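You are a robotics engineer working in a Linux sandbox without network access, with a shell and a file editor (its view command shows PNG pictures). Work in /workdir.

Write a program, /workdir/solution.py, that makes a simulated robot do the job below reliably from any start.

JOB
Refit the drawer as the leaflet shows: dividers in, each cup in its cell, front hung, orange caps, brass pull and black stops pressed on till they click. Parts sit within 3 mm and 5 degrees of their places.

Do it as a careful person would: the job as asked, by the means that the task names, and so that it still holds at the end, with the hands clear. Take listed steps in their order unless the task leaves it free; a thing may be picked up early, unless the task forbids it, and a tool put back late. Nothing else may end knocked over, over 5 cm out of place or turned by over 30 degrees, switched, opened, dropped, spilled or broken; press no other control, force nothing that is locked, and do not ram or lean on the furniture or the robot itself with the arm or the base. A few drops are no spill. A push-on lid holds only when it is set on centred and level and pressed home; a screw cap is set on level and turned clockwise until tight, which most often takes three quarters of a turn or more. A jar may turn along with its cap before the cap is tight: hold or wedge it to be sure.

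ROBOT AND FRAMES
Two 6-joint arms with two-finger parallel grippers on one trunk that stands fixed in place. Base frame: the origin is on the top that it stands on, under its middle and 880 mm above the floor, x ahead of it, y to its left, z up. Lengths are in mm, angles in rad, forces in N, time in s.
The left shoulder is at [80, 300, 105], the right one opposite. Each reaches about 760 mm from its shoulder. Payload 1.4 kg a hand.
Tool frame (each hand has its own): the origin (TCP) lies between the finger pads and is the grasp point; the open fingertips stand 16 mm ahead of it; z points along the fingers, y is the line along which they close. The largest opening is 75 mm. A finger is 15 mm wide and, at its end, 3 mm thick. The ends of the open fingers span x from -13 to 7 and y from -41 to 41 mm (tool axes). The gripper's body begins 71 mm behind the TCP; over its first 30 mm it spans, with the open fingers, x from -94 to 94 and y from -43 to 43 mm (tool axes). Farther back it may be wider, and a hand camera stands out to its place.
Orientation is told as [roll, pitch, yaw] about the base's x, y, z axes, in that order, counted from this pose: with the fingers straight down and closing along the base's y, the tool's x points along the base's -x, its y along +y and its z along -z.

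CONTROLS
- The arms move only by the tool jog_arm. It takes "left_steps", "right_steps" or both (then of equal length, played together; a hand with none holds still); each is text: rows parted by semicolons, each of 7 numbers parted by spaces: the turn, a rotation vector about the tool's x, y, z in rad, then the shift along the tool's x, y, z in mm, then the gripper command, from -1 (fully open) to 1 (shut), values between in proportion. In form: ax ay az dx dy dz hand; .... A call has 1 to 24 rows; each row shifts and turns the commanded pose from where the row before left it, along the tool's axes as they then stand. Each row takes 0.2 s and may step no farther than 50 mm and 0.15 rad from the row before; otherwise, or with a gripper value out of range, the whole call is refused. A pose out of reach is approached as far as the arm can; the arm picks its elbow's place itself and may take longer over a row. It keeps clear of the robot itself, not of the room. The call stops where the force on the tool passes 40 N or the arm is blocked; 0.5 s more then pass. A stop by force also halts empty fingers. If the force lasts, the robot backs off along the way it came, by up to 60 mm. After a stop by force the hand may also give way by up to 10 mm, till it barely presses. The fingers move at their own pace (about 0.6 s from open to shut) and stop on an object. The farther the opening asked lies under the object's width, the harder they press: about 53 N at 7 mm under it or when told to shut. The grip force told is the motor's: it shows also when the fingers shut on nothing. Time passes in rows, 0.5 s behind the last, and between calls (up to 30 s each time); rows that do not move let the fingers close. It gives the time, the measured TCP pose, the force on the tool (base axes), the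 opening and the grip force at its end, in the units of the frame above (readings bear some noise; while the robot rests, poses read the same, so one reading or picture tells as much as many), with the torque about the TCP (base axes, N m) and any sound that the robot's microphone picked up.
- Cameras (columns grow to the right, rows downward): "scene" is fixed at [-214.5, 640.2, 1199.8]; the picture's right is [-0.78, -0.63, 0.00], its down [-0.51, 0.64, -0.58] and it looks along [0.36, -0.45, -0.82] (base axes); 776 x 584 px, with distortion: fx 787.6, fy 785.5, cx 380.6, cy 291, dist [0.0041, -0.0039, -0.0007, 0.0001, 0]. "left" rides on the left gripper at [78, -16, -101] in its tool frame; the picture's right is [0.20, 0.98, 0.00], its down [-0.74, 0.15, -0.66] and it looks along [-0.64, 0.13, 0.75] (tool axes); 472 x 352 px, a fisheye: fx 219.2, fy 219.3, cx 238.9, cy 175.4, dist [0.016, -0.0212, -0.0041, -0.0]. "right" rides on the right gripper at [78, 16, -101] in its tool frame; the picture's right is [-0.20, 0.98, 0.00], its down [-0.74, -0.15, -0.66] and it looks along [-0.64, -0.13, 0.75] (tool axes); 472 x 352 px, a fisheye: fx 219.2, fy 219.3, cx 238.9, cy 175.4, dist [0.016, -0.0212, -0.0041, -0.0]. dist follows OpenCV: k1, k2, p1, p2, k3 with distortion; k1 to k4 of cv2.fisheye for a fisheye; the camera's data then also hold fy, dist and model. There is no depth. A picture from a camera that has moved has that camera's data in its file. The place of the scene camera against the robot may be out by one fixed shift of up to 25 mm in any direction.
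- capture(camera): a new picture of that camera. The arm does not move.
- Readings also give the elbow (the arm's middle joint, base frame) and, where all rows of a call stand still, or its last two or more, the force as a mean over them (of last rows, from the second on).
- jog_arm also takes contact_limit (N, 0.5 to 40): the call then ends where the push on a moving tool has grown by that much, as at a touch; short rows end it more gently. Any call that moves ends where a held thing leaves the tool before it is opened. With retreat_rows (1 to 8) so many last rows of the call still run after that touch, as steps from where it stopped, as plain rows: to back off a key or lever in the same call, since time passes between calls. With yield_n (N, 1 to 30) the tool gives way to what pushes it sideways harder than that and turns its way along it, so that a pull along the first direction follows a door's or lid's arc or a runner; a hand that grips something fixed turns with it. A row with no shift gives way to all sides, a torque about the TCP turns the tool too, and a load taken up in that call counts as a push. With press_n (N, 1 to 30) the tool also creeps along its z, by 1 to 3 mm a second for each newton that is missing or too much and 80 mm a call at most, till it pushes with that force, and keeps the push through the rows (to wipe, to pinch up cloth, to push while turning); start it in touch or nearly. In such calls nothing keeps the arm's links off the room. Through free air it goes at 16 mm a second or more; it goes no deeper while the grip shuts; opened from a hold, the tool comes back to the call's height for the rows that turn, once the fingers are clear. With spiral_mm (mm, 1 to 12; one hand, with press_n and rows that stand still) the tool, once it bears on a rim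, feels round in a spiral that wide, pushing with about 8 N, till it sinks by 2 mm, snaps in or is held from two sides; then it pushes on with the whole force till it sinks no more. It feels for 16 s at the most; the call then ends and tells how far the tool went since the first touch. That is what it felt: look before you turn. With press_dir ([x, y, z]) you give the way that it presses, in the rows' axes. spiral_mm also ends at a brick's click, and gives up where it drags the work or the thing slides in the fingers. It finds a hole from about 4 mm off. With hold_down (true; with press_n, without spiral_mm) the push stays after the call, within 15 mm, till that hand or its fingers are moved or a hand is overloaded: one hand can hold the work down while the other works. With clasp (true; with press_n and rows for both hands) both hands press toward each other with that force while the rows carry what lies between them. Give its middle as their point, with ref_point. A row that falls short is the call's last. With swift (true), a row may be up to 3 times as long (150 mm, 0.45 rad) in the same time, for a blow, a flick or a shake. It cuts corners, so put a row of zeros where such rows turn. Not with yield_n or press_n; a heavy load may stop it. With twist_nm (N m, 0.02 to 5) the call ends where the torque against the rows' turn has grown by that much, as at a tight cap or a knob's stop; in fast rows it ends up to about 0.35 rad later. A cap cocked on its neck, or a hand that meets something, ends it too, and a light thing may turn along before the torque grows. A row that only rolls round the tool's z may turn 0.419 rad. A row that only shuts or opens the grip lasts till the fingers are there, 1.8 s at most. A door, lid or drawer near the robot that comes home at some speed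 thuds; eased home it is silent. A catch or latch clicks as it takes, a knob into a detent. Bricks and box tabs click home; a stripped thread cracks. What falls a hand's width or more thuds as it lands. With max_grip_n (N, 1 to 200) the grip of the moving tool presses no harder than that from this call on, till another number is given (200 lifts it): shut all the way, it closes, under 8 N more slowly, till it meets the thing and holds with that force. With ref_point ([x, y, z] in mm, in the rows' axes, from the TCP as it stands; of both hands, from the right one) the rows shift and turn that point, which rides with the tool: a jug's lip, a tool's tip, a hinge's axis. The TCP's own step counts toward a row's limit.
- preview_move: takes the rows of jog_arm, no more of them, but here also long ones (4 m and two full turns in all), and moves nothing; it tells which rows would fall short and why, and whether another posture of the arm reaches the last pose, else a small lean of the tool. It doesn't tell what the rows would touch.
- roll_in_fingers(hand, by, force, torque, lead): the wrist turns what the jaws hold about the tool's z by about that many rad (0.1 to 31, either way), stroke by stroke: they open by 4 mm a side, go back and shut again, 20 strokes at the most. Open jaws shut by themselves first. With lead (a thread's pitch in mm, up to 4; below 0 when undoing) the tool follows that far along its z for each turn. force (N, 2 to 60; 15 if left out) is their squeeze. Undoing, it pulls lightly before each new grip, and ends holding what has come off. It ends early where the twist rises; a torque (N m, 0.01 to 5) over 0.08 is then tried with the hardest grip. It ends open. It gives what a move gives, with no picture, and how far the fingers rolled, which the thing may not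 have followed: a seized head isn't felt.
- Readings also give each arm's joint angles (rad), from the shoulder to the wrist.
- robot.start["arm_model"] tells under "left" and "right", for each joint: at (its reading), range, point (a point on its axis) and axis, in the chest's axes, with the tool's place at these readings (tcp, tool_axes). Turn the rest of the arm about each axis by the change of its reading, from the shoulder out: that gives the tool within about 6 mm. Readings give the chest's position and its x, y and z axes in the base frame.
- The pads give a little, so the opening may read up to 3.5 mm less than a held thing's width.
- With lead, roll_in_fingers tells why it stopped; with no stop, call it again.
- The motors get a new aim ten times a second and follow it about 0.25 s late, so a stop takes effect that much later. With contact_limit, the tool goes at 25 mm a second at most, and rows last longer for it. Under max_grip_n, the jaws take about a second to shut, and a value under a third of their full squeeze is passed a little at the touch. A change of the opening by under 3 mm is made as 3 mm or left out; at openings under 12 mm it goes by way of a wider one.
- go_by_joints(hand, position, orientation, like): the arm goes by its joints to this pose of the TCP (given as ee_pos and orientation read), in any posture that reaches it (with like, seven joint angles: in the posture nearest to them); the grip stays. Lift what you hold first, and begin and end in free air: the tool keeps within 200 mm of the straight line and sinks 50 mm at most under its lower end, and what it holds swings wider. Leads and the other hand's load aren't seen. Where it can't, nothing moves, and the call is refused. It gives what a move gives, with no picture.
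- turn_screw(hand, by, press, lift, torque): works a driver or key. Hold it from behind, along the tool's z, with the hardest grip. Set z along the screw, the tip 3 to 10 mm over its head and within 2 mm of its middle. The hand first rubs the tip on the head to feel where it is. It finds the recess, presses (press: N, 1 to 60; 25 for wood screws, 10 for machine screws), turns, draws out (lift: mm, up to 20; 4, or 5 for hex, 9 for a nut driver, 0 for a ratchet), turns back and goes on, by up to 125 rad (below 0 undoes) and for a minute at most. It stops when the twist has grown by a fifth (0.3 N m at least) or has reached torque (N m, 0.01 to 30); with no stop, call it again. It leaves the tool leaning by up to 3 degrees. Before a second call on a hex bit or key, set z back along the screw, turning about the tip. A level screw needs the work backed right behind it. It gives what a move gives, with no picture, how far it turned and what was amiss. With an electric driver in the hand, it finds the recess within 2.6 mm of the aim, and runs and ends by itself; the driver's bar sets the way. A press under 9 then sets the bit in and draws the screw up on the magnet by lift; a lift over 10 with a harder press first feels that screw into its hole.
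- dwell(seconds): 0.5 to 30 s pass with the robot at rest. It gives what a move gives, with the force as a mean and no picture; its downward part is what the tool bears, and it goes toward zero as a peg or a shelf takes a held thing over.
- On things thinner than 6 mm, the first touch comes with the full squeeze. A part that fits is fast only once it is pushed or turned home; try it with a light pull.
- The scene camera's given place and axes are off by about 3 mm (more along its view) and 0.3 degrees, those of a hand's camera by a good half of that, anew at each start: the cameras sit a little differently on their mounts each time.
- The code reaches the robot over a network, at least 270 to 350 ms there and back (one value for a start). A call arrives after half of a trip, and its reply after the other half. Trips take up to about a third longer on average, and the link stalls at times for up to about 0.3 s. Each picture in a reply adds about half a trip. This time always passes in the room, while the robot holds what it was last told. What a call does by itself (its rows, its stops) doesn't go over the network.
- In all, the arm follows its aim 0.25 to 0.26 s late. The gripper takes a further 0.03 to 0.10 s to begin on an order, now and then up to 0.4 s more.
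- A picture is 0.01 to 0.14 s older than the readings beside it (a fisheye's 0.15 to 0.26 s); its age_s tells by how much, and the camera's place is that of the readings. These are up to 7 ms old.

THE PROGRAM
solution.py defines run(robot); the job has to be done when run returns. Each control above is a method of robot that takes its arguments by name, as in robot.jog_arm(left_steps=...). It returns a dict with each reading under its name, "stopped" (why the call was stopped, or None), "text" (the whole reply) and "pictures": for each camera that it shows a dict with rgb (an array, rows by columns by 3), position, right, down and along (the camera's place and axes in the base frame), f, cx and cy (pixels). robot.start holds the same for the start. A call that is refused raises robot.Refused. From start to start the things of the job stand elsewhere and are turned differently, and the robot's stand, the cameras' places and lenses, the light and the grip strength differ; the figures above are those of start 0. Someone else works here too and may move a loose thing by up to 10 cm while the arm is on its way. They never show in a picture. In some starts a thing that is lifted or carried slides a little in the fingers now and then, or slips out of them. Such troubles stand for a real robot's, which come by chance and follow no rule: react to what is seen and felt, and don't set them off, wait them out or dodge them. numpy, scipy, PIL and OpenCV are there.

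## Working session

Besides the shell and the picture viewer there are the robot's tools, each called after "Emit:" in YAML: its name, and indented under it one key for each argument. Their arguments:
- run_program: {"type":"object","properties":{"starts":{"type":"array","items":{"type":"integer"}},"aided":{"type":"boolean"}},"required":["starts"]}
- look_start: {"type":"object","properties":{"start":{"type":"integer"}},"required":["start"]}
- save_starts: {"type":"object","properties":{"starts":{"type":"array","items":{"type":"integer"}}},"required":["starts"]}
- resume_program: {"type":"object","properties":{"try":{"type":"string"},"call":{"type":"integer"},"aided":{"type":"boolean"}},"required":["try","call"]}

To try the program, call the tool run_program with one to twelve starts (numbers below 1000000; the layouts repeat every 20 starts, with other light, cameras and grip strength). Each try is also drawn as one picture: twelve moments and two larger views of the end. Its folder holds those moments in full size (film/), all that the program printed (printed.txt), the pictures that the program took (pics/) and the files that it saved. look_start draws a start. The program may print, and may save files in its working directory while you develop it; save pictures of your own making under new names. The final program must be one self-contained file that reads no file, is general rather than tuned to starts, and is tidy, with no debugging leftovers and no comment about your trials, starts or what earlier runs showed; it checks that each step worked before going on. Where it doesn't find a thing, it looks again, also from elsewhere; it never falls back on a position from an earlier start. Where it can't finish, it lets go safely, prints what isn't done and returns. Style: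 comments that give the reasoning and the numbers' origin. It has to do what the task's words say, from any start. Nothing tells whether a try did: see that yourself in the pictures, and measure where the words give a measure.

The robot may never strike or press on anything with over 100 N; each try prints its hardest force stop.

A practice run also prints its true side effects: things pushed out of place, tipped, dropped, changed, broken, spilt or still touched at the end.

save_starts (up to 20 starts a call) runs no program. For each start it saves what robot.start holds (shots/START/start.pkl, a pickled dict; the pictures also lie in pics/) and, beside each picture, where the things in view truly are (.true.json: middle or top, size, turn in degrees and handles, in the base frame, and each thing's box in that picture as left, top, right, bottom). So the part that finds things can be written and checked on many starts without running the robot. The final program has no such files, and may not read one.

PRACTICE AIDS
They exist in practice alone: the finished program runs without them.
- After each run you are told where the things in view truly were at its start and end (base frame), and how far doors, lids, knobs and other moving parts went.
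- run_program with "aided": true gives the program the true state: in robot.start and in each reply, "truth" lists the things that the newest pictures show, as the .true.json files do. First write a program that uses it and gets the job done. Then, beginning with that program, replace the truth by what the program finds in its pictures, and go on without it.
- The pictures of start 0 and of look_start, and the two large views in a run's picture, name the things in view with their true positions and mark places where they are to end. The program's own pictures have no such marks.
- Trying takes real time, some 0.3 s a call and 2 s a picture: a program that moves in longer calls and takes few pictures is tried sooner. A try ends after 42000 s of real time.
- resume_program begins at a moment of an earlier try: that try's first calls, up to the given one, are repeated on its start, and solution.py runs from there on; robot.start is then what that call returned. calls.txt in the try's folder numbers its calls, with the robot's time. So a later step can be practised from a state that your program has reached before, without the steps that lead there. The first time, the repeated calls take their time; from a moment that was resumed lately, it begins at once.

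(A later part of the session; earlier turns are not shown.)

```bash
cd /workdir && cat src/c_vision.py src/d_arm.py
```

```text
# ---------------------------------------------------------------- pictures

def camera_pose(picture):
    pose = frame(picture["position"])
    u, _, vt = np.linalg.svd(np.array([picture["right"], picture["down"], picture["along"]]).T)
    pose[:3, :3] = u @ vt
    return pose


class Lens:
    """A hand camera's fisheye."""

    def __init__(self, picture):
        self.focal = np.array([picture["f"], picture["fy"]])
        self.centre = np.array([picture["cx"], picture["cy"]])
        self.dist = np.r_[np.asarray(picture["dist"])[::-1], 1]
        self.shape = picture["rgb"].shape[:2]

    def project(self, points):
        off_axis = norm(points[..., :2], axis=-1) + 1e-9
        angle = np.arctan2(off_axis, points[..., 2])
        bounded = np.minimum(angle, 1.2)            # the polynomial folds back farther out
        scale = angle * np.polyval(self.dist, bounded ** 2) / off_axis
        return points[..., :2] * scale[..., None] * self.focal + self.centre

    def mask(self, hand, mount):
        """The pixels that show the room: inside the image circle and beside the own hand."""
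        covered = np.zeros(self.shape, np.uint8)
        weights = np.linspace(0, 1, 5)[:, None, None, None]
        for corners in carry(inv(mount), hand.corners):
            filled = (corners[:, None] * weights + corners[None] * (1 - weights)).reshape(-1, 3)
            cv2.fillConvexPoly(covered, cv2.convexHull(self.project(filled).astype(np.int32)), 1)
        free = np.zeros(self.shape, np.uint8)
        cv2.circle(free, tuple(int(v) for v in self.centre), 228, 1, -1)
        free[:2] = free[-2:] = free[:, :2] = free[:, -2:] = 0
        return (free > 0) & (cv2.dilate(covered, np.ones((5, 5), np.uint8)) == 0)


class View:
    """A camera at a pose in the kit's frame, with or without a picture."""

    def __init__(self, lens, pose, mask, rgb=None):
        self.lens, self.pose, self.mask = lens, pose, mask
        if rgb is not None:
            # Logarithms make a contrast the same in light and shade; colour counts double,
            # since shadows change it little.
            self.logs = np.log(rgb.astype(np.float32) + 12)
            self.tones = 2 * self.logs - self.logs.mean(2, keepdims=True)

    def pixels(self, points):
        return self.lens.project((points - self.pose[:3, 3]) @ self.pose[:3, :3])

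    def shows(self, points, solids):
        """Which points are in the picture with nothing in front of them."""
        column, row = np.rint(self.pixels(points)).astype(int).T
        seen = self.mask[row.clip(0, self.mask.shape[0] - 1), column.clip(0, self.mask.shape[1] - 1)]
        seen[seen] = ~hidden(points[seen], self.pose[:3, 3], solids)
        return seen

    def detail(self, points):
        """How well it shows level edges at these points: best from 150 mm or less, straight above."""
        rays = self.pose[:3, 3] - points
        distance = norm(rays, axis=-1)
        return np.minimum(150 / distance, 1) * np.maximum(rays[..., 2], 0) / distance

    def visible_edges(self, things, solids):
        edges = np.concatenate([thing.edges(self.pose[:3, 3]) for thing in things])
        for share in (0.15, 0.85):
            edges = edges[self.shows(edges[:, 0] * share + edges[:, 1] * (1 - share), solids)]
        return edges[norm(self.pixels(edges[:, 0]) - self.pixels(edges[:, 1]), axis=1) > 2]

    def slopes(self, edges, centre):
        """Per edge piece: pixels that it moves sideways for each mm and rad of a motion about
        centre, its normal in the picture, and a weight that grows with its length there."""
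        along = self.pixels(edges[:, 1]) - self.pixels(edges[:, 0])
        length = norm(along, axis=1) + 1e-9
        normal = along[:, ::-1] * (-1, 1) / length[:, None]
        middle = edges.mean(1)
        moves = self.pixels(middle[:, None] + 0.01 * np.eye(3)) - self.pixels(middle)[:, None]
        slope = (moves * normal[:, None]).sum(2) / 0.01
        return np.hstack([slope, np.cross(middle - centre, slope)]), normal, np.minimum(length / 12, 1)

    def contrasts(self, edges, normal, reach, step):
        """Per edge piece: the contrast across it at offsets from -reach to reach pixels."""
        shares = np.linspace(0.12, 0.88, 7)[:, None]
        spots = self.pixels(edges[:, :1] * (1 - shares) + edges[:, 1:] * shares)
        offsets = np.arange(-reach - 1, reach + 1.01, step)
        grid = (spots[:, :, None] + offsets[:, None] * normal[:, None, None]).astype(np.float32)
        if not len(edges):
            return np.zeros((0, len(offsets) - round(2 / step)))
        tones = cv2.remap(self.tones, grid.reshape(-1, len(offsets), 2), None, cv2.INTER_CUBIC,
                          borderMode=cv2.BORDER_REPLICATE).reshape(*grid.shape[:3], 3).mean(1)
        span = round(2 / step)
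        return norm(tones[:, span:] - tones[:, :-span], axis=2) / np.sqrt(3)


PIXEL_NOISE = 0.5       # how well one edge piece is located, in pixels


def probe(sights, move, centre, reach, step):
    """Slopes, weights and contrasts of the edges of all sights (view, edges) after a motion."""
    found = []
    for view, edges in sights:
        edges = carry(move, edges)
        slopes, normal, weight = view.slopes(edges, centre)
        found.append((slopes, weight, view.contrasts(edges, normal, reach, step)))
    return [np.concatenate(column) for column in zip(*found)]


def rough_fit(sights, centre, spread):
    """Search the motions that the covariance spread allows, from blurred to sharp contrasts."""
    root = np.linalg.cholesky(spread)
    slopes = np.concatenate([view.slopes(edges, centre)[0] for view, edges in sights]) @ root
    blur = np.percentile(norm(slopes, axis=1), 80)
    reach = int(np.clip(3 * blur + 10, 12, 45))
    _, weight, contrast = probe(sights, np.eye(4), centre, reach, 1.0)
    contrast = contrast / (contrast + 0.15)         # a faint edge counts nearly like a strong one
    slopes, rows = slopes.astype(np.float32), np.arange(len(slopes)) * (2 * reach + 1)
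    tries, scatter = RNG.normal(size=(3000, 6)).astype(np.float32), 0.5
    for width in np.geomspace(np.clip(blur / 3, 1, 3), 0.7, 7):
        ridge = gaussian_filter1d(contrast, width, axis=1)
        ridge = (ridge - uniform_filter1d(ridge, 21, axis=1)) * weight[:, None] * width
        ridge[:, [0, -1]] = 0
        offsets = (tries @ slopes.T + (reach + 0.5)).astype(np.int32).clip(0, 2 * reach)
        score = ridge.ravel()[rows + offsets].sum(1) - 0.15 * (tries ** 2).sum(1)
        best = tries[np.argsort(-score)[:80]]
        noise = RNG.normal(size=(1600, 6)) * RNG.uniform(0.1, 1, (1600, 1)) * scatter
        tries = np.concatenate([best, np.repeat(best, 20, 0) + noise]).astype(np.float32)
        scatter *= 0.62
    return root @ best[0]


def register(sights, centre, spread):
    """Find the motion about centre that lays the edges on those in the pictures.

    Gives the motion (shift and turn), the information that the pictures hold about it, and for
    each edge piece how surely it has found a partner, and the most that this could be.
    """
    count = sum(len(edges) for _, edges in sights)
    if count < 4:
        return np.zeros(6), np.zeros((6, 6)), np.zeros(count), np.zeros(count)
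    step = rough_fit(sights, centre, spread)
    for widths in ((1.5, 1.2, 1.0), (0.8, 0.6, 0.6, 0.6)):
        slopes, weight, contrast = probe(sights, motion(step, centre), centre + step[:3], 5, 0.5)
        before, here, after = contrast[:, :-2], contrast[:, 1:-1], contrast[:, 2:]
        peak = (here > before) & (here >= after) & (here > 0.03)
        shift = 0.5 * (before - after) / np.minimum(before - 2 * here + after, -1e-9)
        place = (np.arange(1, contrast.shape[1] - 1) + np.where(peak, shift, 0)) * 0.5 - 5
        strength = np.where(peak, here / (here + 0.12), 0)
        rows, more = np.arange(len(slopes)), np.zeros(6)
        for width in widths:
            odds = strength * np.exp(-0.5 * ((place - (slopes @ more)[:, None]) / width) ** 2)
            partner = odds.argmax(1)
            trust = weight * odds[rows, partner] ** 2 / (odds.sum(1) + 1e-9)
            information = slopes.T @ (slopes * trust[:, None]) / PIXEL_NOISE ** 2
            pull = slopes.T @ (trust * place[rows, partner]) / PIXEL_NOISE ** 2
            more = np.linalg.solve(information + inv(spread), pull - inv(spread) @ step)
        step = gap(frame(centre), frame(centre + step[:3] + more[:3], more[3:]) @ frame(turn=step[3:]))
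    return step, information, trust, weight


def spread_of(shifts, turns, axes=np.eye(3)):
    """The covariance of a pose with these standard errors along and about the given axes."""
    both = np.kron(np.eye(2), axes)
    return both @ np.diag(np.r_[shifts, turns] ** 2) @ both.T



CELL = 1.5      # mm per cell of a map
MAP = np.stack(np.meshgrid(np.arange(384) * CELL - 280, np.arange(640) * CELL - 480, indexing="ij"), -1)


def edge_map(views, height):
    """The edges that the views show on a level plane; only those at that height add up.

    An edge is a complex number with twice its normal's angle, so that its sign doesn't matter.
    """
    points, total, weights = np.dstack([MAP, np.full(MAP.shape[:2], height)]), 0, 0.5
    for view in views:
        pixels = view.pixels(points).astype(np.float32)
        tones = cv2.GaussianBlur(cv2.remap(view.tones, pixels, None, cv2.INTER_LINEAR), (0, 0), 0.7)
        along_x, along_y = np.gradient(tones, axis=(0, 1))
        edges = ((along_x + 1j * along_y) ** 2).mean(2)
        weight = view.detail(points) * cv2.remap(view.mask.astype(np.uint8), pixels, None, cv2.INTER_NEAREST)
        total, weights = total + weight * edges / (np.abs(edges) + 0.05 ** 2), weights + weight
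    return total / weights


def matches(edges, outline, yaws, count):
    """The likeliest places (x, y, yaw) of an outline of level edge pieces on a map, with scores."""
    spectrum, scores = fft2(edges.astype(np.complex64)), []
    shares = np.linspace(0.05, 0.95, 10)[:, None, None]
    for yaw in yaws:
        turned = carry(upright(0, 0, 0, yaw), outline)
        along = (turned[:, 1] - turned[:, 0]) @ (1, 1j, 0)
        cells = np.rint((turned[:, 0] * shares + turned[:, 1] * (1 - shares)) / CELL).astype(int)
        stamp = np.zeros(edges.shape, np.complex64)
        np.add.at(stamp, (cells[..., 0], cells[..., 1]), np.tile(-along ** 2 / np.abs(along), (10, 1)))
        scores.append(ifft2(spectrum * fft2(stamp).conj()).real / (10 * np.abs(along).sum()))
    best = np.max(scores, 0)
    peaks = np.argwhere(best == maximum_filter(best, 9))
    peaks = peaks[np.argsort(-best[tuple(peaks.T)])[:count]]
    return [(*MAP[i, j], yaws[np.argmax([score[i, j] for score in scores])], best[i, j]) for i, j in peaks]


def colour_at(points, views, solids):
    """The middling colour at some points, as logarithms: red and blue over green, brightness."""
    samples = [np.zeros((0, 3))]
    for view in views:
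        column, row = np.rint(view.pixels(points[view.shows(points, solids)])).astype(int).T
        samples.append(view.logs[row, column])
    samples = np.concatenate(samples) @ np.array([(1, -1, 0), (0, -1, 1), (1 / 3, 1 / 3, 1 / 3)]).T
    return np.median(samples, 0) if len(samples) else np.full(3, np.nan)

# ---------------------------------------------------------------- arms

JOINTS = [0, 1, 3, 4, 5, 6]     # the readings' third angle is always zero
ROW_TIME = 0.2

# Per joint, from the shoulder out.
STIFFNESS = np.array([85, 85, 85, 10, 10, 10]) * 1e3        # N mm per rad of command error
FRICTION = np.array([6, 17, 15, 12, 11, 10]) * 1e-3         # rad of command error before it moves
PLAY = np.array([2.9, 0.8, 0.5, 1.7, 1.7, 2.3]) * 1e-3      # rad that the link trails the motor
DELAY = np.array([0.08, 0.08, 0.08, 0.2, 0.2, 0.2])         # s that it trails a moving command
RUN_UP = np.array([14, 0, 0, 0, -24, 24]) * 1e-3            # rad, for joints that a descent leaves still

# What the pictures teach about an arm, and how far each figure may be out at first: the base's
# shift and turn against the kit, the joints' zeros, their sag per 100 mm of the hand's lever,
# the camera's seat, and an error of each joint that holds only near the present posture.
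BASE, ZERO, SAG, SEAT, NEAR = (slice(i, i + 6) for i in range(0, 30, 6))
DOUBT = np.array([30, 30, 8, 0.02, 0.02, 0.08] + [0.01, 0.02, 0.02, 0.045, 0.045, 0.045]
                 + [1e-4, 0.004, 0.004, 0.015, 0.015, 0.005] + [1.5, 1.5, 2, 0.003, 0.003, 0.003]
                 + [0.0015, 0.0015, 0.0015, 0.0025, 0.0025, 0.0025])
VIEW_NOISE = spread_of([0.15] * 3, [0.001] * 3)     # what the edge model itself is out by


class Arm:
    """One arm. Its angles are the motors' readings, less the play."""

    def __init__(self, robot, side):
        self.robot, self.side, self.sign = robot, side, 1 if side == "left" else -1
        start, model = robot.start, robot.start["arm_model"][side]
        chest = np.array(start["chest position"])
        self.rest = np.array(model["at"])[JOINTS]
        self.limits = np.array(model["range"])[JOINTS].T
        self.points = np.array(model["point"])[JOINTS] + chest
        self.axes = unit(np.array(model["axis"])[JOINTS])
        self.screws = np.zeros((6, 4, 4))
        self.screws[:, :3, :3] = np.cross(np.eye(3), self.axes[:, None])
        self.screws[:, :3, 3] = np.cross(self.points, self.axes)
        self.rest_tool = frame(model["tcp"] + chest, turn_of(np.array(model["tool_axes"]).T))
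        self.lens = Lens(start["pictures"][side])
        self.mount = inv(self.told_pose(start)) @ camera_pose(start["pictures"][side])
        self.state, self.spread = np.zeros(30), np.diag(DOUBT ** 2)
        self.state[0] = -300        # first guess: the drawer is amid the space that both hands reach
        self.motors, self.play = np.array(start[side + "_joint angles"])[JOINTS], np.zeros(6)
        # Per joint, how far the command must lead: a part for either way, and one that changes
        # sign with the way. Their spread is in units of one move's scatter.
        self.leads = np.stack([np.zeros(6), FRICTION + PLAY], 1)
        self.lead_spread = np.tile(np.diag([2.0, 0.7]), (6, 1, 1))
        self.tie, self.ties, self.settled = self.mount, 0, False
        self.load, self.in_hand, self.hand_opening = None, None, None
        self.forearm = Thing("forearm")
        self.forearm.block((-40, 300), (-45, 45), (-45, 70), spacing=60)
        self.pedestal = Thing("pedestal")
        self.pedestal.block((-50, 50), (-50, 50), (0, 150), spacing=60)
        self.read(start)
        self.command, self.synced, self.asked_opening = self.motors, False, self.opening
        self.seen_at = self.home = self.angles

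    # -- kinematics

    def chain(self, angles):
        """The model's tool pose and Jacobian in the robot's frame, and the joints' places."""
        change = (angles - self.rest)[..., None, None]
        steps = (np.eye(4) + np.sin(change) * self.screws
                 + (1 - np.cos(change)) * (self.screws @ self.screws))
< truncated lines 279-282 >
...s, -3)
        axes = (links[..., :3, :3] @ self.axes[..., None])[..., 0]
        places = carry(links, self.points[:, None])[..., 0, :]
        slopes = np.concatenate([np.cross(axes, tool[..., None, :3, 3] - places), axes], -1)
        return tool, np.swapaxes(slopes, -1, -2), places

    def model(self, angles):
        return self.chain(angles)[0]

    def tool(self, angles=None, state=None):
        """Where the tool truly is, in the kit's frame, by what the pictures have taught."""
        angles = self.angles if angles is None else angles
        state = self.state if state is None else state
        levers = (self.chain(angles)[1][..., 2, :] - self.chain(self.rest)[1][2]) / 100
        true = angles + state[..., ZERO] + state[..., SAG] * levers + state[..., NEAR]
        return self.base(state) @ self.model(true)

    @staticmethod
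    def base(state):
        return frame(turn=state[..., 3:6]) @ frame(state[..., :3])

    def seat(self, state=None):
        seat = (self.state if state is None else state)[..., SEAT]
        return self.mount @ frame(seat[..., :3], seat[..., 3:])

    def camera(self, state=None):
        return self.tool(state=state) @ self.seat(state)

    def slopes(self, angles):
        """The Jacobian in the kit's axes."""
        return np.kron(np.eye(2), self.base(self.state)[:3, :3]) @ self.chain(angles + self.state[ZERO])[1]

    def solve(self, pose, guess=None):
        """Angles that put the tool at pose; not a number where there are none."""
        if guess is None:
            # Turn the resting posture toward the pose, and its last joint to the pose's yaw.
            local = inv(self.base(self.state)) @ pose
            offset = carry(local, np.array([[-44.0, 0, -180]]))[..., 0, :] - self.points[0]
            bearing = np.arctan2(offset[..., 1], offset[..., 0])
            yaw = np.arctan2(-local[..., 0, 1], local[..., 1, 1])
            guess = np.broadcast_to(self.rest, bearing.shape + (6,)).copy()
            guess[..., 0] = bearing * self.axes[0, 2]
            guess[..., 5] = (yaw - bearing + np.pi) % (2 * np.pi) - np.pi
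        angles = np.broadcast_to(guess, pose.shape[:-2] + (6,)).copy()
        for _ in range(16):
            error = gap(self.tool(angles), pose)[..., None]
            step = np.linalg.solve(self.slopes(angles) + 1e-9 * np.eye(6), error)[..., 0]
            size = np.abs(step).max(-1, keepdims=True)
            angles += step * np.minimum(1, 0.4 / (size + 1e-12))
            if size.max() < 2e-5:
                break
        return np.where(size < 1e-3, angles, np.nan)

    def margin(self, angles):
        """How far the nearest joint is from its limit; -1 where there are no angles."""
        free = np.minimum(angles - self.limits[0], self.limits[1] - angles).min(-1)
        return np.nan_to_num(free, nan=-1.0)

    def elbow_room(self, angles):
        """Roughly, the mm that hand, camera and load have to spare from the own base and upper arm."""
        tool, _, places = self.chain(angles)
        points, radii = np.array([(0, 0, -100), self.mount[:3, 3]]), [115, 70]
        if self.load:
            ends = carry(self.in_hand, self.load.skin[::10])
            points, radii = np.vstack([points, ends]), radii + [60] * len(ends)
        points, spare = carry(tool, points), []
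        for low, high in ((places[..., 0, :] * (1, 1, 0), places[..., 1, :]),
                          (places[..., 1, :], places[..., 2, :])):
            bone, offset = (high - low)[..., None, :], points - low[..., None, :]
            share = ((offset * bone).sum(-1) / (bone ** 2).sum(-1)).clip(0, 1)
            spare.append((norm(offset - share[..., None] * bone, axis=-1) - radii).min(-1))
        return np.minimum(*spare)

    # -- learning from pictures

    def camera_slopes(self):
        return gap(self.camera(), self.camera(self.state + 1e-5 * np.eye(30))).T / 1e-5

    def camera_spread(self):
        """Let the near errors fade with the way gone, and tell how unsure the camera's pose is."""
        keep = np.ones(30)
        keep[NEAR] = np.exp(-norm(self.angles - self.seen_at) / 0.6 - 0.03)
        self.state, self.seen_at = self.state * keep, self.angles
        self.spread = self.spread * np.outer(keep, keep) + np.diag(DOUBT ** 2 * (1 - keep ** 2))
        slopes = self.camera_slopes()
        return slopes @ self.spread @ slopes.T + VIEW_NOISE

    def learn(self, camera, information):
        """A Kalman step, given the camera's likeliest pose after a picture."""
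        before = self.state
        for _ in range(3):
            slopes = self.camera_slopes()
            spread = slopes @ self.spread @ slopes.T + VIEW_NOISE
            gain = self.spread @ slopes.T @ inv(spread)
            self.state = before + gain @ (gap(self.camera(), camera) + slopes @ (self.state - before))
        self.spread = self.spread - gain @ (spread - inv(inv(spread) + information)) @ gain.T
        self.update_bodies()

    # -- readings

    def told_pose(self, reply):
        turn = Rotation.from_euler("xyz", reply[self.side + "_orientation"]).as_rotvec()
        return frame(reply[self.side + "_ee_pos"], turn) @ DOWN

    def read(self, reply):
        self.opening = reply[self.side + "_opening"]
        self.read_pose(self.told_pose(reply), np.array(reply[self.side + "_joint angles"])[JOINTS])

    def read_pose(self, told, motors):
        """Take the motors' angles from the told pose, which is steadier than their own readings."""
        for _ in range(3):
            tool, slopes, _ = self.chain(motors)
            motors = motors + np.linalg.solve(slopes, gap(tool, told))
        self.play = np.clip(self.play + motors - self.motors, -PLAY, PLAY)
        self.motors, self.angles = motors, motors - self.play
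        self.update_bodies()

    def update_bodies(self):
        opening = round(self.opening)
        if opening != self.hand_opening:
            self.hand_opening, self.hand = opening, self.shape(opening)
            self.mask = self.lens.mask(make_hand(opening), self.mount)
        self.hand.pose = self.tool()
        elbow, wrist = carry(self.base(self.state), self.chain(self.angles)[2][2:4])
        x, y, z = wrist - elbow
        self.forearm.pose = upright(*elbow, np.arctan2(y, x)) @ frame(turn=(0, -np.arctan2(z, np.hypot(x, y)), 0))
        self.pedestal.pose = self.base(self.state) @ frame(self.points[0] * (1, 1, 0))
        if self.load:
            self.load.pose = self.hand.pose @ self.in_hand

    def bodies(self):
        return [self.hand, self.forearm, self.pedestal]

    def shape(self, opening):
        """The gripper with its camera, a 20 mm cube on a stick."""
        hand = make_hand(opening)
        x, y, z = self.mount[:3, 3]
        hand.block((x - 13, x + 15), (y - 13, y + 13), (z + 9, z - 19), spacing=30)
        return hand

    def snap(self):
        """A picture. Its camera's place is the newest reading, by way of their mean tie at rest."""
        picture = self.robot.capture(camera=self.side)["pictures"][self.side]
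        camera = camera_pose(picture)
        if self.settled:
            self.ties += 1
            step = gap(self.tie, inv(self.model(self.motors)) @ camera) / self.ties
            self.tie = motion(step, self.tie[:3, 3]) @ self.tie
        self.read_pose(camera @ inv(self.tie), self.motors)
        self.settled = False
        return picture["rgb"]

    # -- moving

    def rows(self, commands):
        poses = self.model(np.vstack([self.command, commands]))
        steps = inv(poses[:-1]) @ poses[1:]
        grip = np.full((len(steps), 1), np.clip(1 - self.asked_opening / 37.5, -1, 1))
        table = np.hstack([turn_of(steps[:, :3, :3]), steps[:, :3, 3], grip])
        return {self.side + "_steps": "; ".join(" ".join("%.5f" % v for v in row) for row in table)}

    def can_follow(self, path):
        """Ask the robot, which knows best where it would meet itself."""
        try:
            return "fall short" not in self.robot.preview_move(**self.rows(path))["text"]
        except self.robot.Refused:
            return False

    def send(self, commands, **options):
        """Command these motor angles, one set a row. Gives the replies' text."""
        ends = np.vstack([self.command, np.clip(commands, *(self.limits + [[0.002], [-0.002]]))])
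        steps = gap(self.model(ends[:-1]), self.model(ends[1:]))
        rows = np.maximum(norm(steps[:, :3], axis=1) / 46, norm(steps[:, 3:], axis=1) / 0.14)
        commands, text = np.vstack([np.linspace(a, b, int(n) + 2)[1:]   # a row's limits: 50, 0.15
                                    for a, b, n in zip(ends, ends[1:], rows)]), ""
        for first in range(0, len(commands), 24):
            chunk = commands[first:first + 24]
            try:
                reply = self.robot.jog_arm(**self.rows(chunk), **options)
            except self.robot.Refused as refusal:
                raise Setback("a move was refused: %s" % refusal)
            self.command, self.settled = chunk[-1], False
            self.read(reply)
            text += reply["text"]
            if reply["stopped"] or "short" in reply["text"]:
                self.command, self.synced = self.motors, False
                raise Setback("the %s arm stopped: %s" % (self.side, reply["stopped"] or "no reach"))
        return text

    def sync(self):
        """In free air: set the command outright, since rows only tell changes of it."""
        pose = self.model(self.motors)
        turn = Rotation.from_matrix((pose @ DOWN)[:3, :3]).as_euler("xyz")
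        try:
            reply = self.robot.go_by_joints(hand=self.side, position=pose[:3, 3].tolist(),
                                            orientation=turn.tolist(),
                                            like=np.insert(self.motors, 2, 0).tolist())
        except self.robot.Refused:
            return
        self.command, self.synced = self.motors, True
        self.read(reply)

    def bearing(self, angles, force):
        """The command's lead that makes the soft joints push with force (N, kit's axes)."""
        return (np.swapaxes(self.slopes(angles)[..., :3, :], -1, -2) @ force[..., None])[..., 0] / STIFFNESS

    def follow(self, path, speed, settle=3, push=0.0, free=True):
        """Move along a path of angles, commanding ahead of friction and weight.

        speed (mm/s) and push (N, downward) hold for the whole path or for each of its points.
        The error left by a move through free air teaches how far ahead to command next time.
        """
        path = np.vstack([self.angles, path])
        # The way of the farthest point of the hand or of a divider, about 200 mm out.
        steps = gap(self.model(path[:-1]), self.model(path[1:]))
        ways = np.maximum(norm(steps[:, :3], axis=1), np.abs(np.diff(path, axis=0)).max(1) * 250)
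        times = np.r_[0, np.cumsum(ways / speed + 1e-6)]
        # An even pace with soft ends; these last longer for a fast move.
        even = np.ones(int(np.ceil(times[-1] / ROW_TIME)))
        eased = np.r_[0, np.cumsum(np.convolve(even, np.ones(2 + 2 * (np.min(speed) > 50))))]
        eased *= times[-1] / eased[-1]
        aims = np.stack([np.interp(eased, times, column) for column in path.T], 1)
        pushes = np.interp(eased, times[1:], np.broadcast_to(push, len(ways))) - self.weight()
        pace = np.vstack([aims[2:] - aims[:-2], np.zeros(6)]) / (2 * ROW_TIME)
        senses, sense, anchor, turned = [], np.zeros(6), aims[0].copy(), aims[0].copy()
        for aim in np.vstack([aims[2:], aims[-1]]):
            moving = (np.abs(aim - anchor) > 2e-3) | ((aim - anchor) * sense > 0)
            turned = np.where(moving & (np.sign(aim - anchor) != sense), anchor, turned)
            sense, anchor = np.where(moving, np.sign(aim - anchor), sense), np.where(moving, aim, anchor)
            senses.append(sense)
        commands = (aims[1:] + self.leads[:, 0] + np.array(senses) * self.leads[:, 1] + DELAY * pace
                    + self.bearing(aims[1:], pushes[1:, None] * (0, 0, -1)))
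        text = self.send(np.vstack([commands] + [commands[-1]] * settle))
        # The readings miss a turn back within the call, which takes up the play anew.
        sense = np.where(np.abs(aims[-1] - turned) > 8e-3, sense, 0)
        self.play = np.where(sense != 0, sense * PLAY, self.play)
        self.read_pose(self.model(self.motors), self.motors)
        self.lead_spread[:, 0, 0] += (norm(path[-1] - path[0]) / 0.8) ** 2 + 0.06
        self.settled = settle >= 3
        if free and self.settled:
            basis = np.stack([np.abs(sense), sense], 1)
            pull = (self.lead_spread @ basis[..., None])[..., 0]
            gain = pull / ((pull * basis).sum(1, keepdims=True) + 1)
            self.leads += gain * np.clip(aims[-1] - self.angles, -0.025, 0.025)[:, None]
            self.lead_spread -= gain[:, :, None] * pull[:, None]
        return text

    def weight(self):
        return self.load.weight if self.load else 0.0

    def reach(self, poses):
        """The angles, near the present ones, for these tool poses."""
        path = self.solve(np.array(poses), self.angles)
        if self.margin(path).min() < 0:
            raise Setback("the %s arm cannot reach" % self.side)
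        return path

    def slide(self, pose, speed, **options):
        """Go straight to a tool pose."""
        return self.follow(self.reach(straight(self.tool(), pose)), speed, **options)

    def approach(self, poses, speed=9, free=True):
        """Come down on the first tool pose, and go on through the others at speed.

        Small corrections are lost in the friction. So each joint takes a run-up, always from
        the same side, and trails its command as it did the time before.
        """
        onward = [pose for a, b in zip(poses, poses[1:]) for pose in straight(a, b)]
        path = self.reach([raised(poses[0], 8), poses[0]] + onward)
        path[0] += RUN_UP
        return self.follow(path, np.r_[30, 16, [speed] * len(onward)], free=free)

    def lift(self, height):
        """Go straight up by height, slowly at first; where the arm ends, stop short of it."""
        heights = np.linspace(0, height, int(height / 8) + 2)[1:]
        path = self.solve(np.array([raised(self.tool(), h) for h in heights]), self.angles)
        usable = np.logical_and.accumulate(self.margin(path) > 0)
        if usable.any():
            self.follow(path[usable], np.where(heights < 22, 25, 70)[usable])

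    def relax(self):
        """Put each command in the middle of its joint's friction, so that nothing presses."""
        slack = self.angles + self.leads[:, 0] + self.bearing(self.angles, np.array([0, 0, self.weight()]))
        count = int(np.abs(slack - self.command).max() / 0.04) + 1
        return self.send(np.linspace(self.command, slack, count + 1)[1:])

    def set_opening(self, opening, **options):
        self.asked_opening = opening
        return self.send(np.array([self.command] * 3), **options)
```

```bash
cd /workdir && cat src/e_bench.py
```

```text
# ---------------------------------------------------------------- looking and planning

LIMIT_MARGIN = 0.07     # rad kept from the joints' limits, for the commands that run ahead
TRANSIT_ROOM = 14       # mm kept from everything on fast moves
FAST, SLOW = 160, 16    # mm/s: through free air, and close to the work
GOOD_VIEW, FAIR_VIEW = 0.33, 0.26   # shares of the edges found; a wrong pose gets up to about 0.2
PART_SEEN = 0.24                    # the same for a part


def resting_doubt(part, shift):
    """A part that stands on something can hardly tilt or change its height. A long one's place
    along its length is vague, since only its short ends tell it."""
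    shifts = shift * np.maximum(part.size[:2] / 100, 1)
    return spread_of((*shifts, 0.4), (0.004, 0.004, shift / part.size.max()), part.pose[:3, :3])


def on_board(part):
    return (np.abs(carry(part.pose, part.marks)[:, :2] - BOARD_MIDDLE) < BOARD_HALF + 8).all()


class Bench:
    """What is known of the kit and both arms, and how to look and move among it."""

    def __init__(self, robot, parts):
        self.arms = self.left, self.right = Arm(robot, "left"), Arm(robot, "right")
        self.fixed = [make_drawer(), make_board(), make_leaflet()]
        self.parts = parts

    def other(self, arm):
        return self.right if arm is self.left else self.left

    def obstacles(self, arm, but=()):
        """The solids around an arm, not counting its own hand."""
        things = self.fixed + [part for part in self.parts if part.found] + self.other(arm).bodies()
        return solids_of([thing for thing in things if thing not in but])

    def screens(self, arm, part):
        """What may hide a part's edges from an arm's camera, the part itself included."""
        return np.concatenate([self.obstacles(arm, but=[part]), part.solids()])

    def no_go(self, arm):
        """The obstacles, and the 100 mm round each part that someone may have shifted."""
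        solids = [self.obstacles(arm, but=[arm.load])]
        for part in self.parts:
            if part.found and part.movable and not part.placed and part is not arm.load:
                zone, (x, y, z) = Thing("zone"), part.pose[:3, 3]
                zone.block((x - 130, x + 130), (y - 130, y + 130), (0, z + part.size[2]), spacing=300)
                solids.append(zone.solids())
        return np.concatenate(solids)

    # -- pictures

    def look(self, arm):
        """Take a picture, and correct the arm's model by where the known things are in it."""
        rgb = arm.snap()
        spread = arm.camera_spread()
        view = View(arm.lens, arm.camera(), arm.mask, rgb)
        fit, pose, information = self.locate(arm, view, spread)
        if fit < GOOD_VIEW:
            # Try from other poses that the doubt allows; this is how the kit is first found.
            start, tries = view.pose, 60 if spread[0, 0] > 10 ** 2 else 6
            for step in RNG.multivariate_normal(np.zeros(6), spread, tries):
                view.pose = motion(step, start[:3, 3]) @ start
                fit, pose, information = max((fit, pose, information),
                                             self.locate(arm, view, spread), key=lambda f: f[0])
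                if fit >= GOOD_VIEW:
                    break
        view.located = fit >= FAIR_VIEW
        if view.located:
            arm.learn(pose, information)
        view.pose, view.arm = pose if view.located else arm.camera(), arm
        return view

    def locate(self, arm, view, spread):
        """The camera's pose that fits the picture best, searched near the view's present one."""
        landmarks = self.fixed + [part for part in self.parts if part.known]
        solids, pose = self.obstacles(arm), view.pose
        # One search reaches about 8 mm and 0.04 rad; after a long step, search again.
        scale = np.minimum(1, np.array([8, 8, 8, 0.04, 0.04, 0.04]) / np.sqrt(np.diag(spread)))
        spread = spread * np.outer(scale, scale)
        for _ in range(1 if scale.min() == 1 else 2):
            sights = [(view, view.visible_edges(landmarks, solids))]
            step, information, matched, total = register(sights, view.pose[:3, 3], spread)
            view.pose = inv(motion(step, view.pose[:3, 3])) @ view.pose
        view.pose, pose = pose, view.pose
        return matched.sum() / (total.sum() + 10), pose, information     # a few edges fit anywhere

    def measure(self, part, views, spread):
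        """Fit a part's pose to the views; spread is the doubt about it. Gives how well it fits."""
        sights = [(view, view.visible_edges([part], self.screens(view.arm, part))) for view in views]
        edges = np.concatenate([np.zeros((0, 2, 3))] + [edges for _, edges in sights])
        step, _, matched, total = register(sights, part.pose[:3, 3], spread)
        self.put(part, motion(step, part.pose[:3, 3]) @ part.pose)
        # Long edges fit a wrong part, place or way round too; ends, notches and brackets don't.
        across = np.abs(unit(edges[:, 1] - edges[:, 0]) @ part.pose[:3, part.size.argmax()]) < 0.9
        return (matched.sum() / (total.sum() + 0.5) + matched[across].sum() / (total[across].sum() + 1)) / 2

    def put(self, part, pose):
        part.pose = pose
        for arm in self.arms:
            if arm.load is part:
                arm.in_hand = inv(arm.hand.pose) @ pose

    def search(self, part, views, spread, tries=20):
        """Measure from several first guesses and keep the best, since one edge looks like the next."""
        start, fits = part.pose, []
        for step in [np.zeros(6), *RNG.multivariate_normal(np.zeros(6), spread, tries)]:
            part.pose = motion(step, start[:3, 3]) @ start
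            self.measure(part, views, spread / 4)
            fit = self.measure(part, views, spread / 16)
            away = gap(start, part.pose)
            fits.append((fit - away @ inv(spread) @ away / 300, fit, part.pose))
        _, fit, pose = max(fits, key=lambda one: one[0])
        self.put(part, pose)
        return fit

    def detect(self, twins, views):
        """Find parts of one kind: by the outline of their tops, their colour, then all their edges."""
        part, tries = twins[0], []
        top = part.lines[(part.lines[..., 2] > part.size[2] - 1.5).all(1)]
        yaws = np.arange(0, np.pi, 3 * CELL / part.size.max()) if len(part.turns) <= 2 else [0]
        solids = solids_of(self.fixed + [one for one in self.parts if one.found])
        for stand in part.stands:
            edges = edge_map(views, BOARD + stand + top[..., 2].mean())
            for x, y, yaw, score in matches(edges, top, yaws, 20 + 8 * len(twins)):
                for flip in (0, np.pi) if len(part.turns) == 1 else (0,):
                    part.pose = upright(x, y, BOARD + stand, yaw + flip)
                    patches = carry(part.pose, part.patches)
                    near = [view for view in views if view.detail(patches).mean() > 0.15]
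                    strangeness = norm((colour_at(patches, near, solids) - part.colour) / COLOUR_SCATTER)
                    if strangeness < 3.5 and room(patches, solids).min() > 0 and on_board(part):
                        self.measure(part, near, resting_doubt(part, 4))
                        fit = self.measure(part, near, resting_doubt(part, 1))
                        tries.append((2 * fit + score - strangeness / 25, part.pose, near))
        twins = list(twins)
        for _, pose, near in sorted(tries, key=lambda one: -one[0])[:4 + 6 * len(twins)]:
            if twins and room(carry(pose, part.patches), solids).min() > 3:
                twins[-1].pose = pose
                if self.search(twins[-1], near, resting_doubt(twins[-1], 4)) > PART_SEEN:
                    twin = twins.pop()
                    twin.found = twin.known = True
                    solids = np.concatenate([solids, twin.solids()])

    def postures(self, arm, tools, sweep=0):
        """Those of the tool poses that an arm can take in free air, and its angles there.

        The other hand is to have room to go down by sweep.
        """
        angles = arm.solve(tools)
        usable = np.flatnonzero(arm.margin(angles) > LIMIT_MARGIN)
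        usable = usable[arm.elbow_room(angles[usable]) > 10]
        skins = carry(tools[usable], arm.hand.skin)
        clear = room(skins, self.no_go(arm)).min(1) > TRANSIT_ROOM + 6
        for height in (0, sweep / 2, sweep):
            clear &= room(skins + (0, 0, height), solids_of(self.other(arm).bodies())).min(1) > 45
        return tools[usable[clear]], angles[usable[clear]]

    def look_from(self, arm, choices):
        """Look from the first of these postures that there is a way to."""
        for angles in choices[:6]:
            path = self.route(arm, angles)
            if path is not None:
                self.travel(arm, path)
                return self.look(arm)
        raise Setback("the %s arm finds no place to look from" % arm.side)

    def view_of(self, arm, part, spread, views=(), sweep=0):
        """Look at a part from where that adds most to the views of it."""
        count = 3000
        centre = carry(part.pose, part.size[None] * (0, 0, 0.5))[0]
        tools = hand_pose((0, 0, 0), RNG.uniform(-np.pi, np.pi, count), RNG.uniform(-0.3, 0.7, count))
        # The part is to appear beside or below the fingers, 130 to 320 mm away.
        spots = RNG.uniform((-1.1, -0.7, 1), (1.1, 0.4, 1), (count, 3))
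        spots *= RNG.uniform(130, 320, (count, 1)) / norm(spots, axis=1, keepdims=True)
        tools[:, :3, 3] = centre - carry(tools @ arm.seat(), spots[:, None])[:, 0]
        # Each arm stays on its own side, so that they never cross.
        tools, angles = self.postures(arm, tools[(tools[:, 1, 3] - centre[1]) * arm.sign > -60], sweep)
        solids = {one: self.screens(one, part) for one in self.arms}

        def told(view, owner):
            slopes, _, weight = view.slopes(view.visible_edges([part], solids[owner]), part.pose[:3, 3])
            return slopes.T @ (slopes * weight[:, None])

        known, costs = inv(spread) + sum(told(view, view.arm) for view in views), []
        for tool, way in zip(tools, norm(angles - arm.angles, axis=1)):
            doubt = np.diag(inv(known + told(View(arm.lens, tool @ arm.seat(), arm.mask), arm)))
            error = np.sqrt(doubt[:3].sum() + doubt[3:].sum() * (part.size.max() / 3) ** 2)
            costs.append(error * (1 + 0.15 * way))
        return self.look_from(arm, angles[np.argsort(costs)])

    def scout(self, arm, spots, views):
        """Look down on the spots that the views have shown least, from above all parts."""
        count = 2500
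        points = RNG.uniform((-150, -30, 145), (200, 420, 190), (count, 3)) * (1, arm.sign, 1)
        tools, angles = self.postures(arm, hand_pose(points, RNG.uniform(-np.pi, np.pi, count),
                                                     RNG.uniform(-0.3, 0.4, count)))
        solids, rim = solids_of(self.fixed), self.fixed[0].lines.mean(1)[::4]
        shown = np.array([view.detail(spots) * view.shows(spots, solids) for view in views])
        eyes, gains = np.array([view.pose[:3, 3] for view in views]), []
        for tool, way in zip(tools, norm(angles - arm.angles, axis=1)):
            view = View(arm.lens, tool @ arm.seat(), arm.mask)
            # A second picture from nearly the same place tells little.
            seen = (0.4 + 4 * np.exp(-norm(eyes - view.pose[:3, 3], axis=1) / 50)) @ shown
            gain = np.sqrt(seen + view.detail(spots) * view.shows(spots, solids)) - np.sqrt(seen)
            # Without the drawer in it, a picture cannot be located.
            gains.append(gain.sum() * min(view.shows(rim, solids).sum() / 30, 1) ** 2 / (1 + 0.1 * way))
        return self.look_from(arm, angles[np.argsort(gains)[::-1]])

    # -- routes

    def route(self, arm, goal):
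        """A path of angles to goal that keeps hand and load clear, or None.

        It is the straight one, bent by two sine waves per joint, which a random search adapts.
        """
        skin = arm.hand.skin
        if arm.load:
            skin = np.vstack([skin, carry(arm.in_hand, arm.load.skin)])
        solids, start = self.no_go(arm), arm.angles
        span = norm(goal - start)
        shares = np.linspace(0, 1, int(np.clip(span / 0.08, 8, 23)))[:, None]
        waves = np.sin(np.pi * shares * (1, 2))
        direct = start + shares * (goal - start)
        low = np.minimum(arm.limits[0] + LIMIT_MARGIN, np.minimum(start, goal))
        high = np.maximum(arm.limits[1] - LIMIT_MARGIN, np.maximum(start, goal))

        def spare(paths):
            return np.stack([room(carry(arm.tool(paths), skin), solids).min(-1) - TRANSIT_ROOM,
                             arm.elbow_room(paths) / 2], -1)

        # Where an end is tight, the path may be as tight near that end.
        ends = np.minimum(spare(direct[[0, -1]]) - 1, 0)
        fade = np.clip(1 - shares * span / 0.5, 0, 1)
        allowed = np.minimum(ends[0] * fade, ends[1] * fade[::-1])
        bends, scatter = np.zeros((1, 2, 6)), np.array([0.25, 0.2, 0.2, 0.25, 0.2, 0.45])
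        for _ in range(9):
            paths = np.clip(direct + waves @ bends, low, high)
            short = np.maximum(allowed - spare(paths), 0)
            order = np.argsort(short.sum((1, 2)) + 8 * norm(bends, axis=(1, 2)))
            if short[order[0]].max() < 1:
                break
            best = bends[order[:4]]
            noise = RNG.normal(size=(32, 2, 6)) * scatter * [[1], [0.5]]
            bends, scatter = np.concatenate([best, best[RNG.integers(len(best), size=32)] + noise]), scatter * 0.8
        path, short = paths[order[0], 1:], short[order[0]]
        return path if short[:, 0].max() < TRANSIT_ROOM / 3 and arm.can_follow(path) else None

    def travel(self, arm, path):
        if path is None:
            raise Setback("the %s arm finds no clear way" % arm.side)
        if not arm.synced:
            arm.sync()
        arm.follow(path, FAST, settle=1)

    def go(self, arm, angles):
        if norm(angles - arm.angles) > 0.03:
            self.travel(arm, self.route(arm, angles))
```

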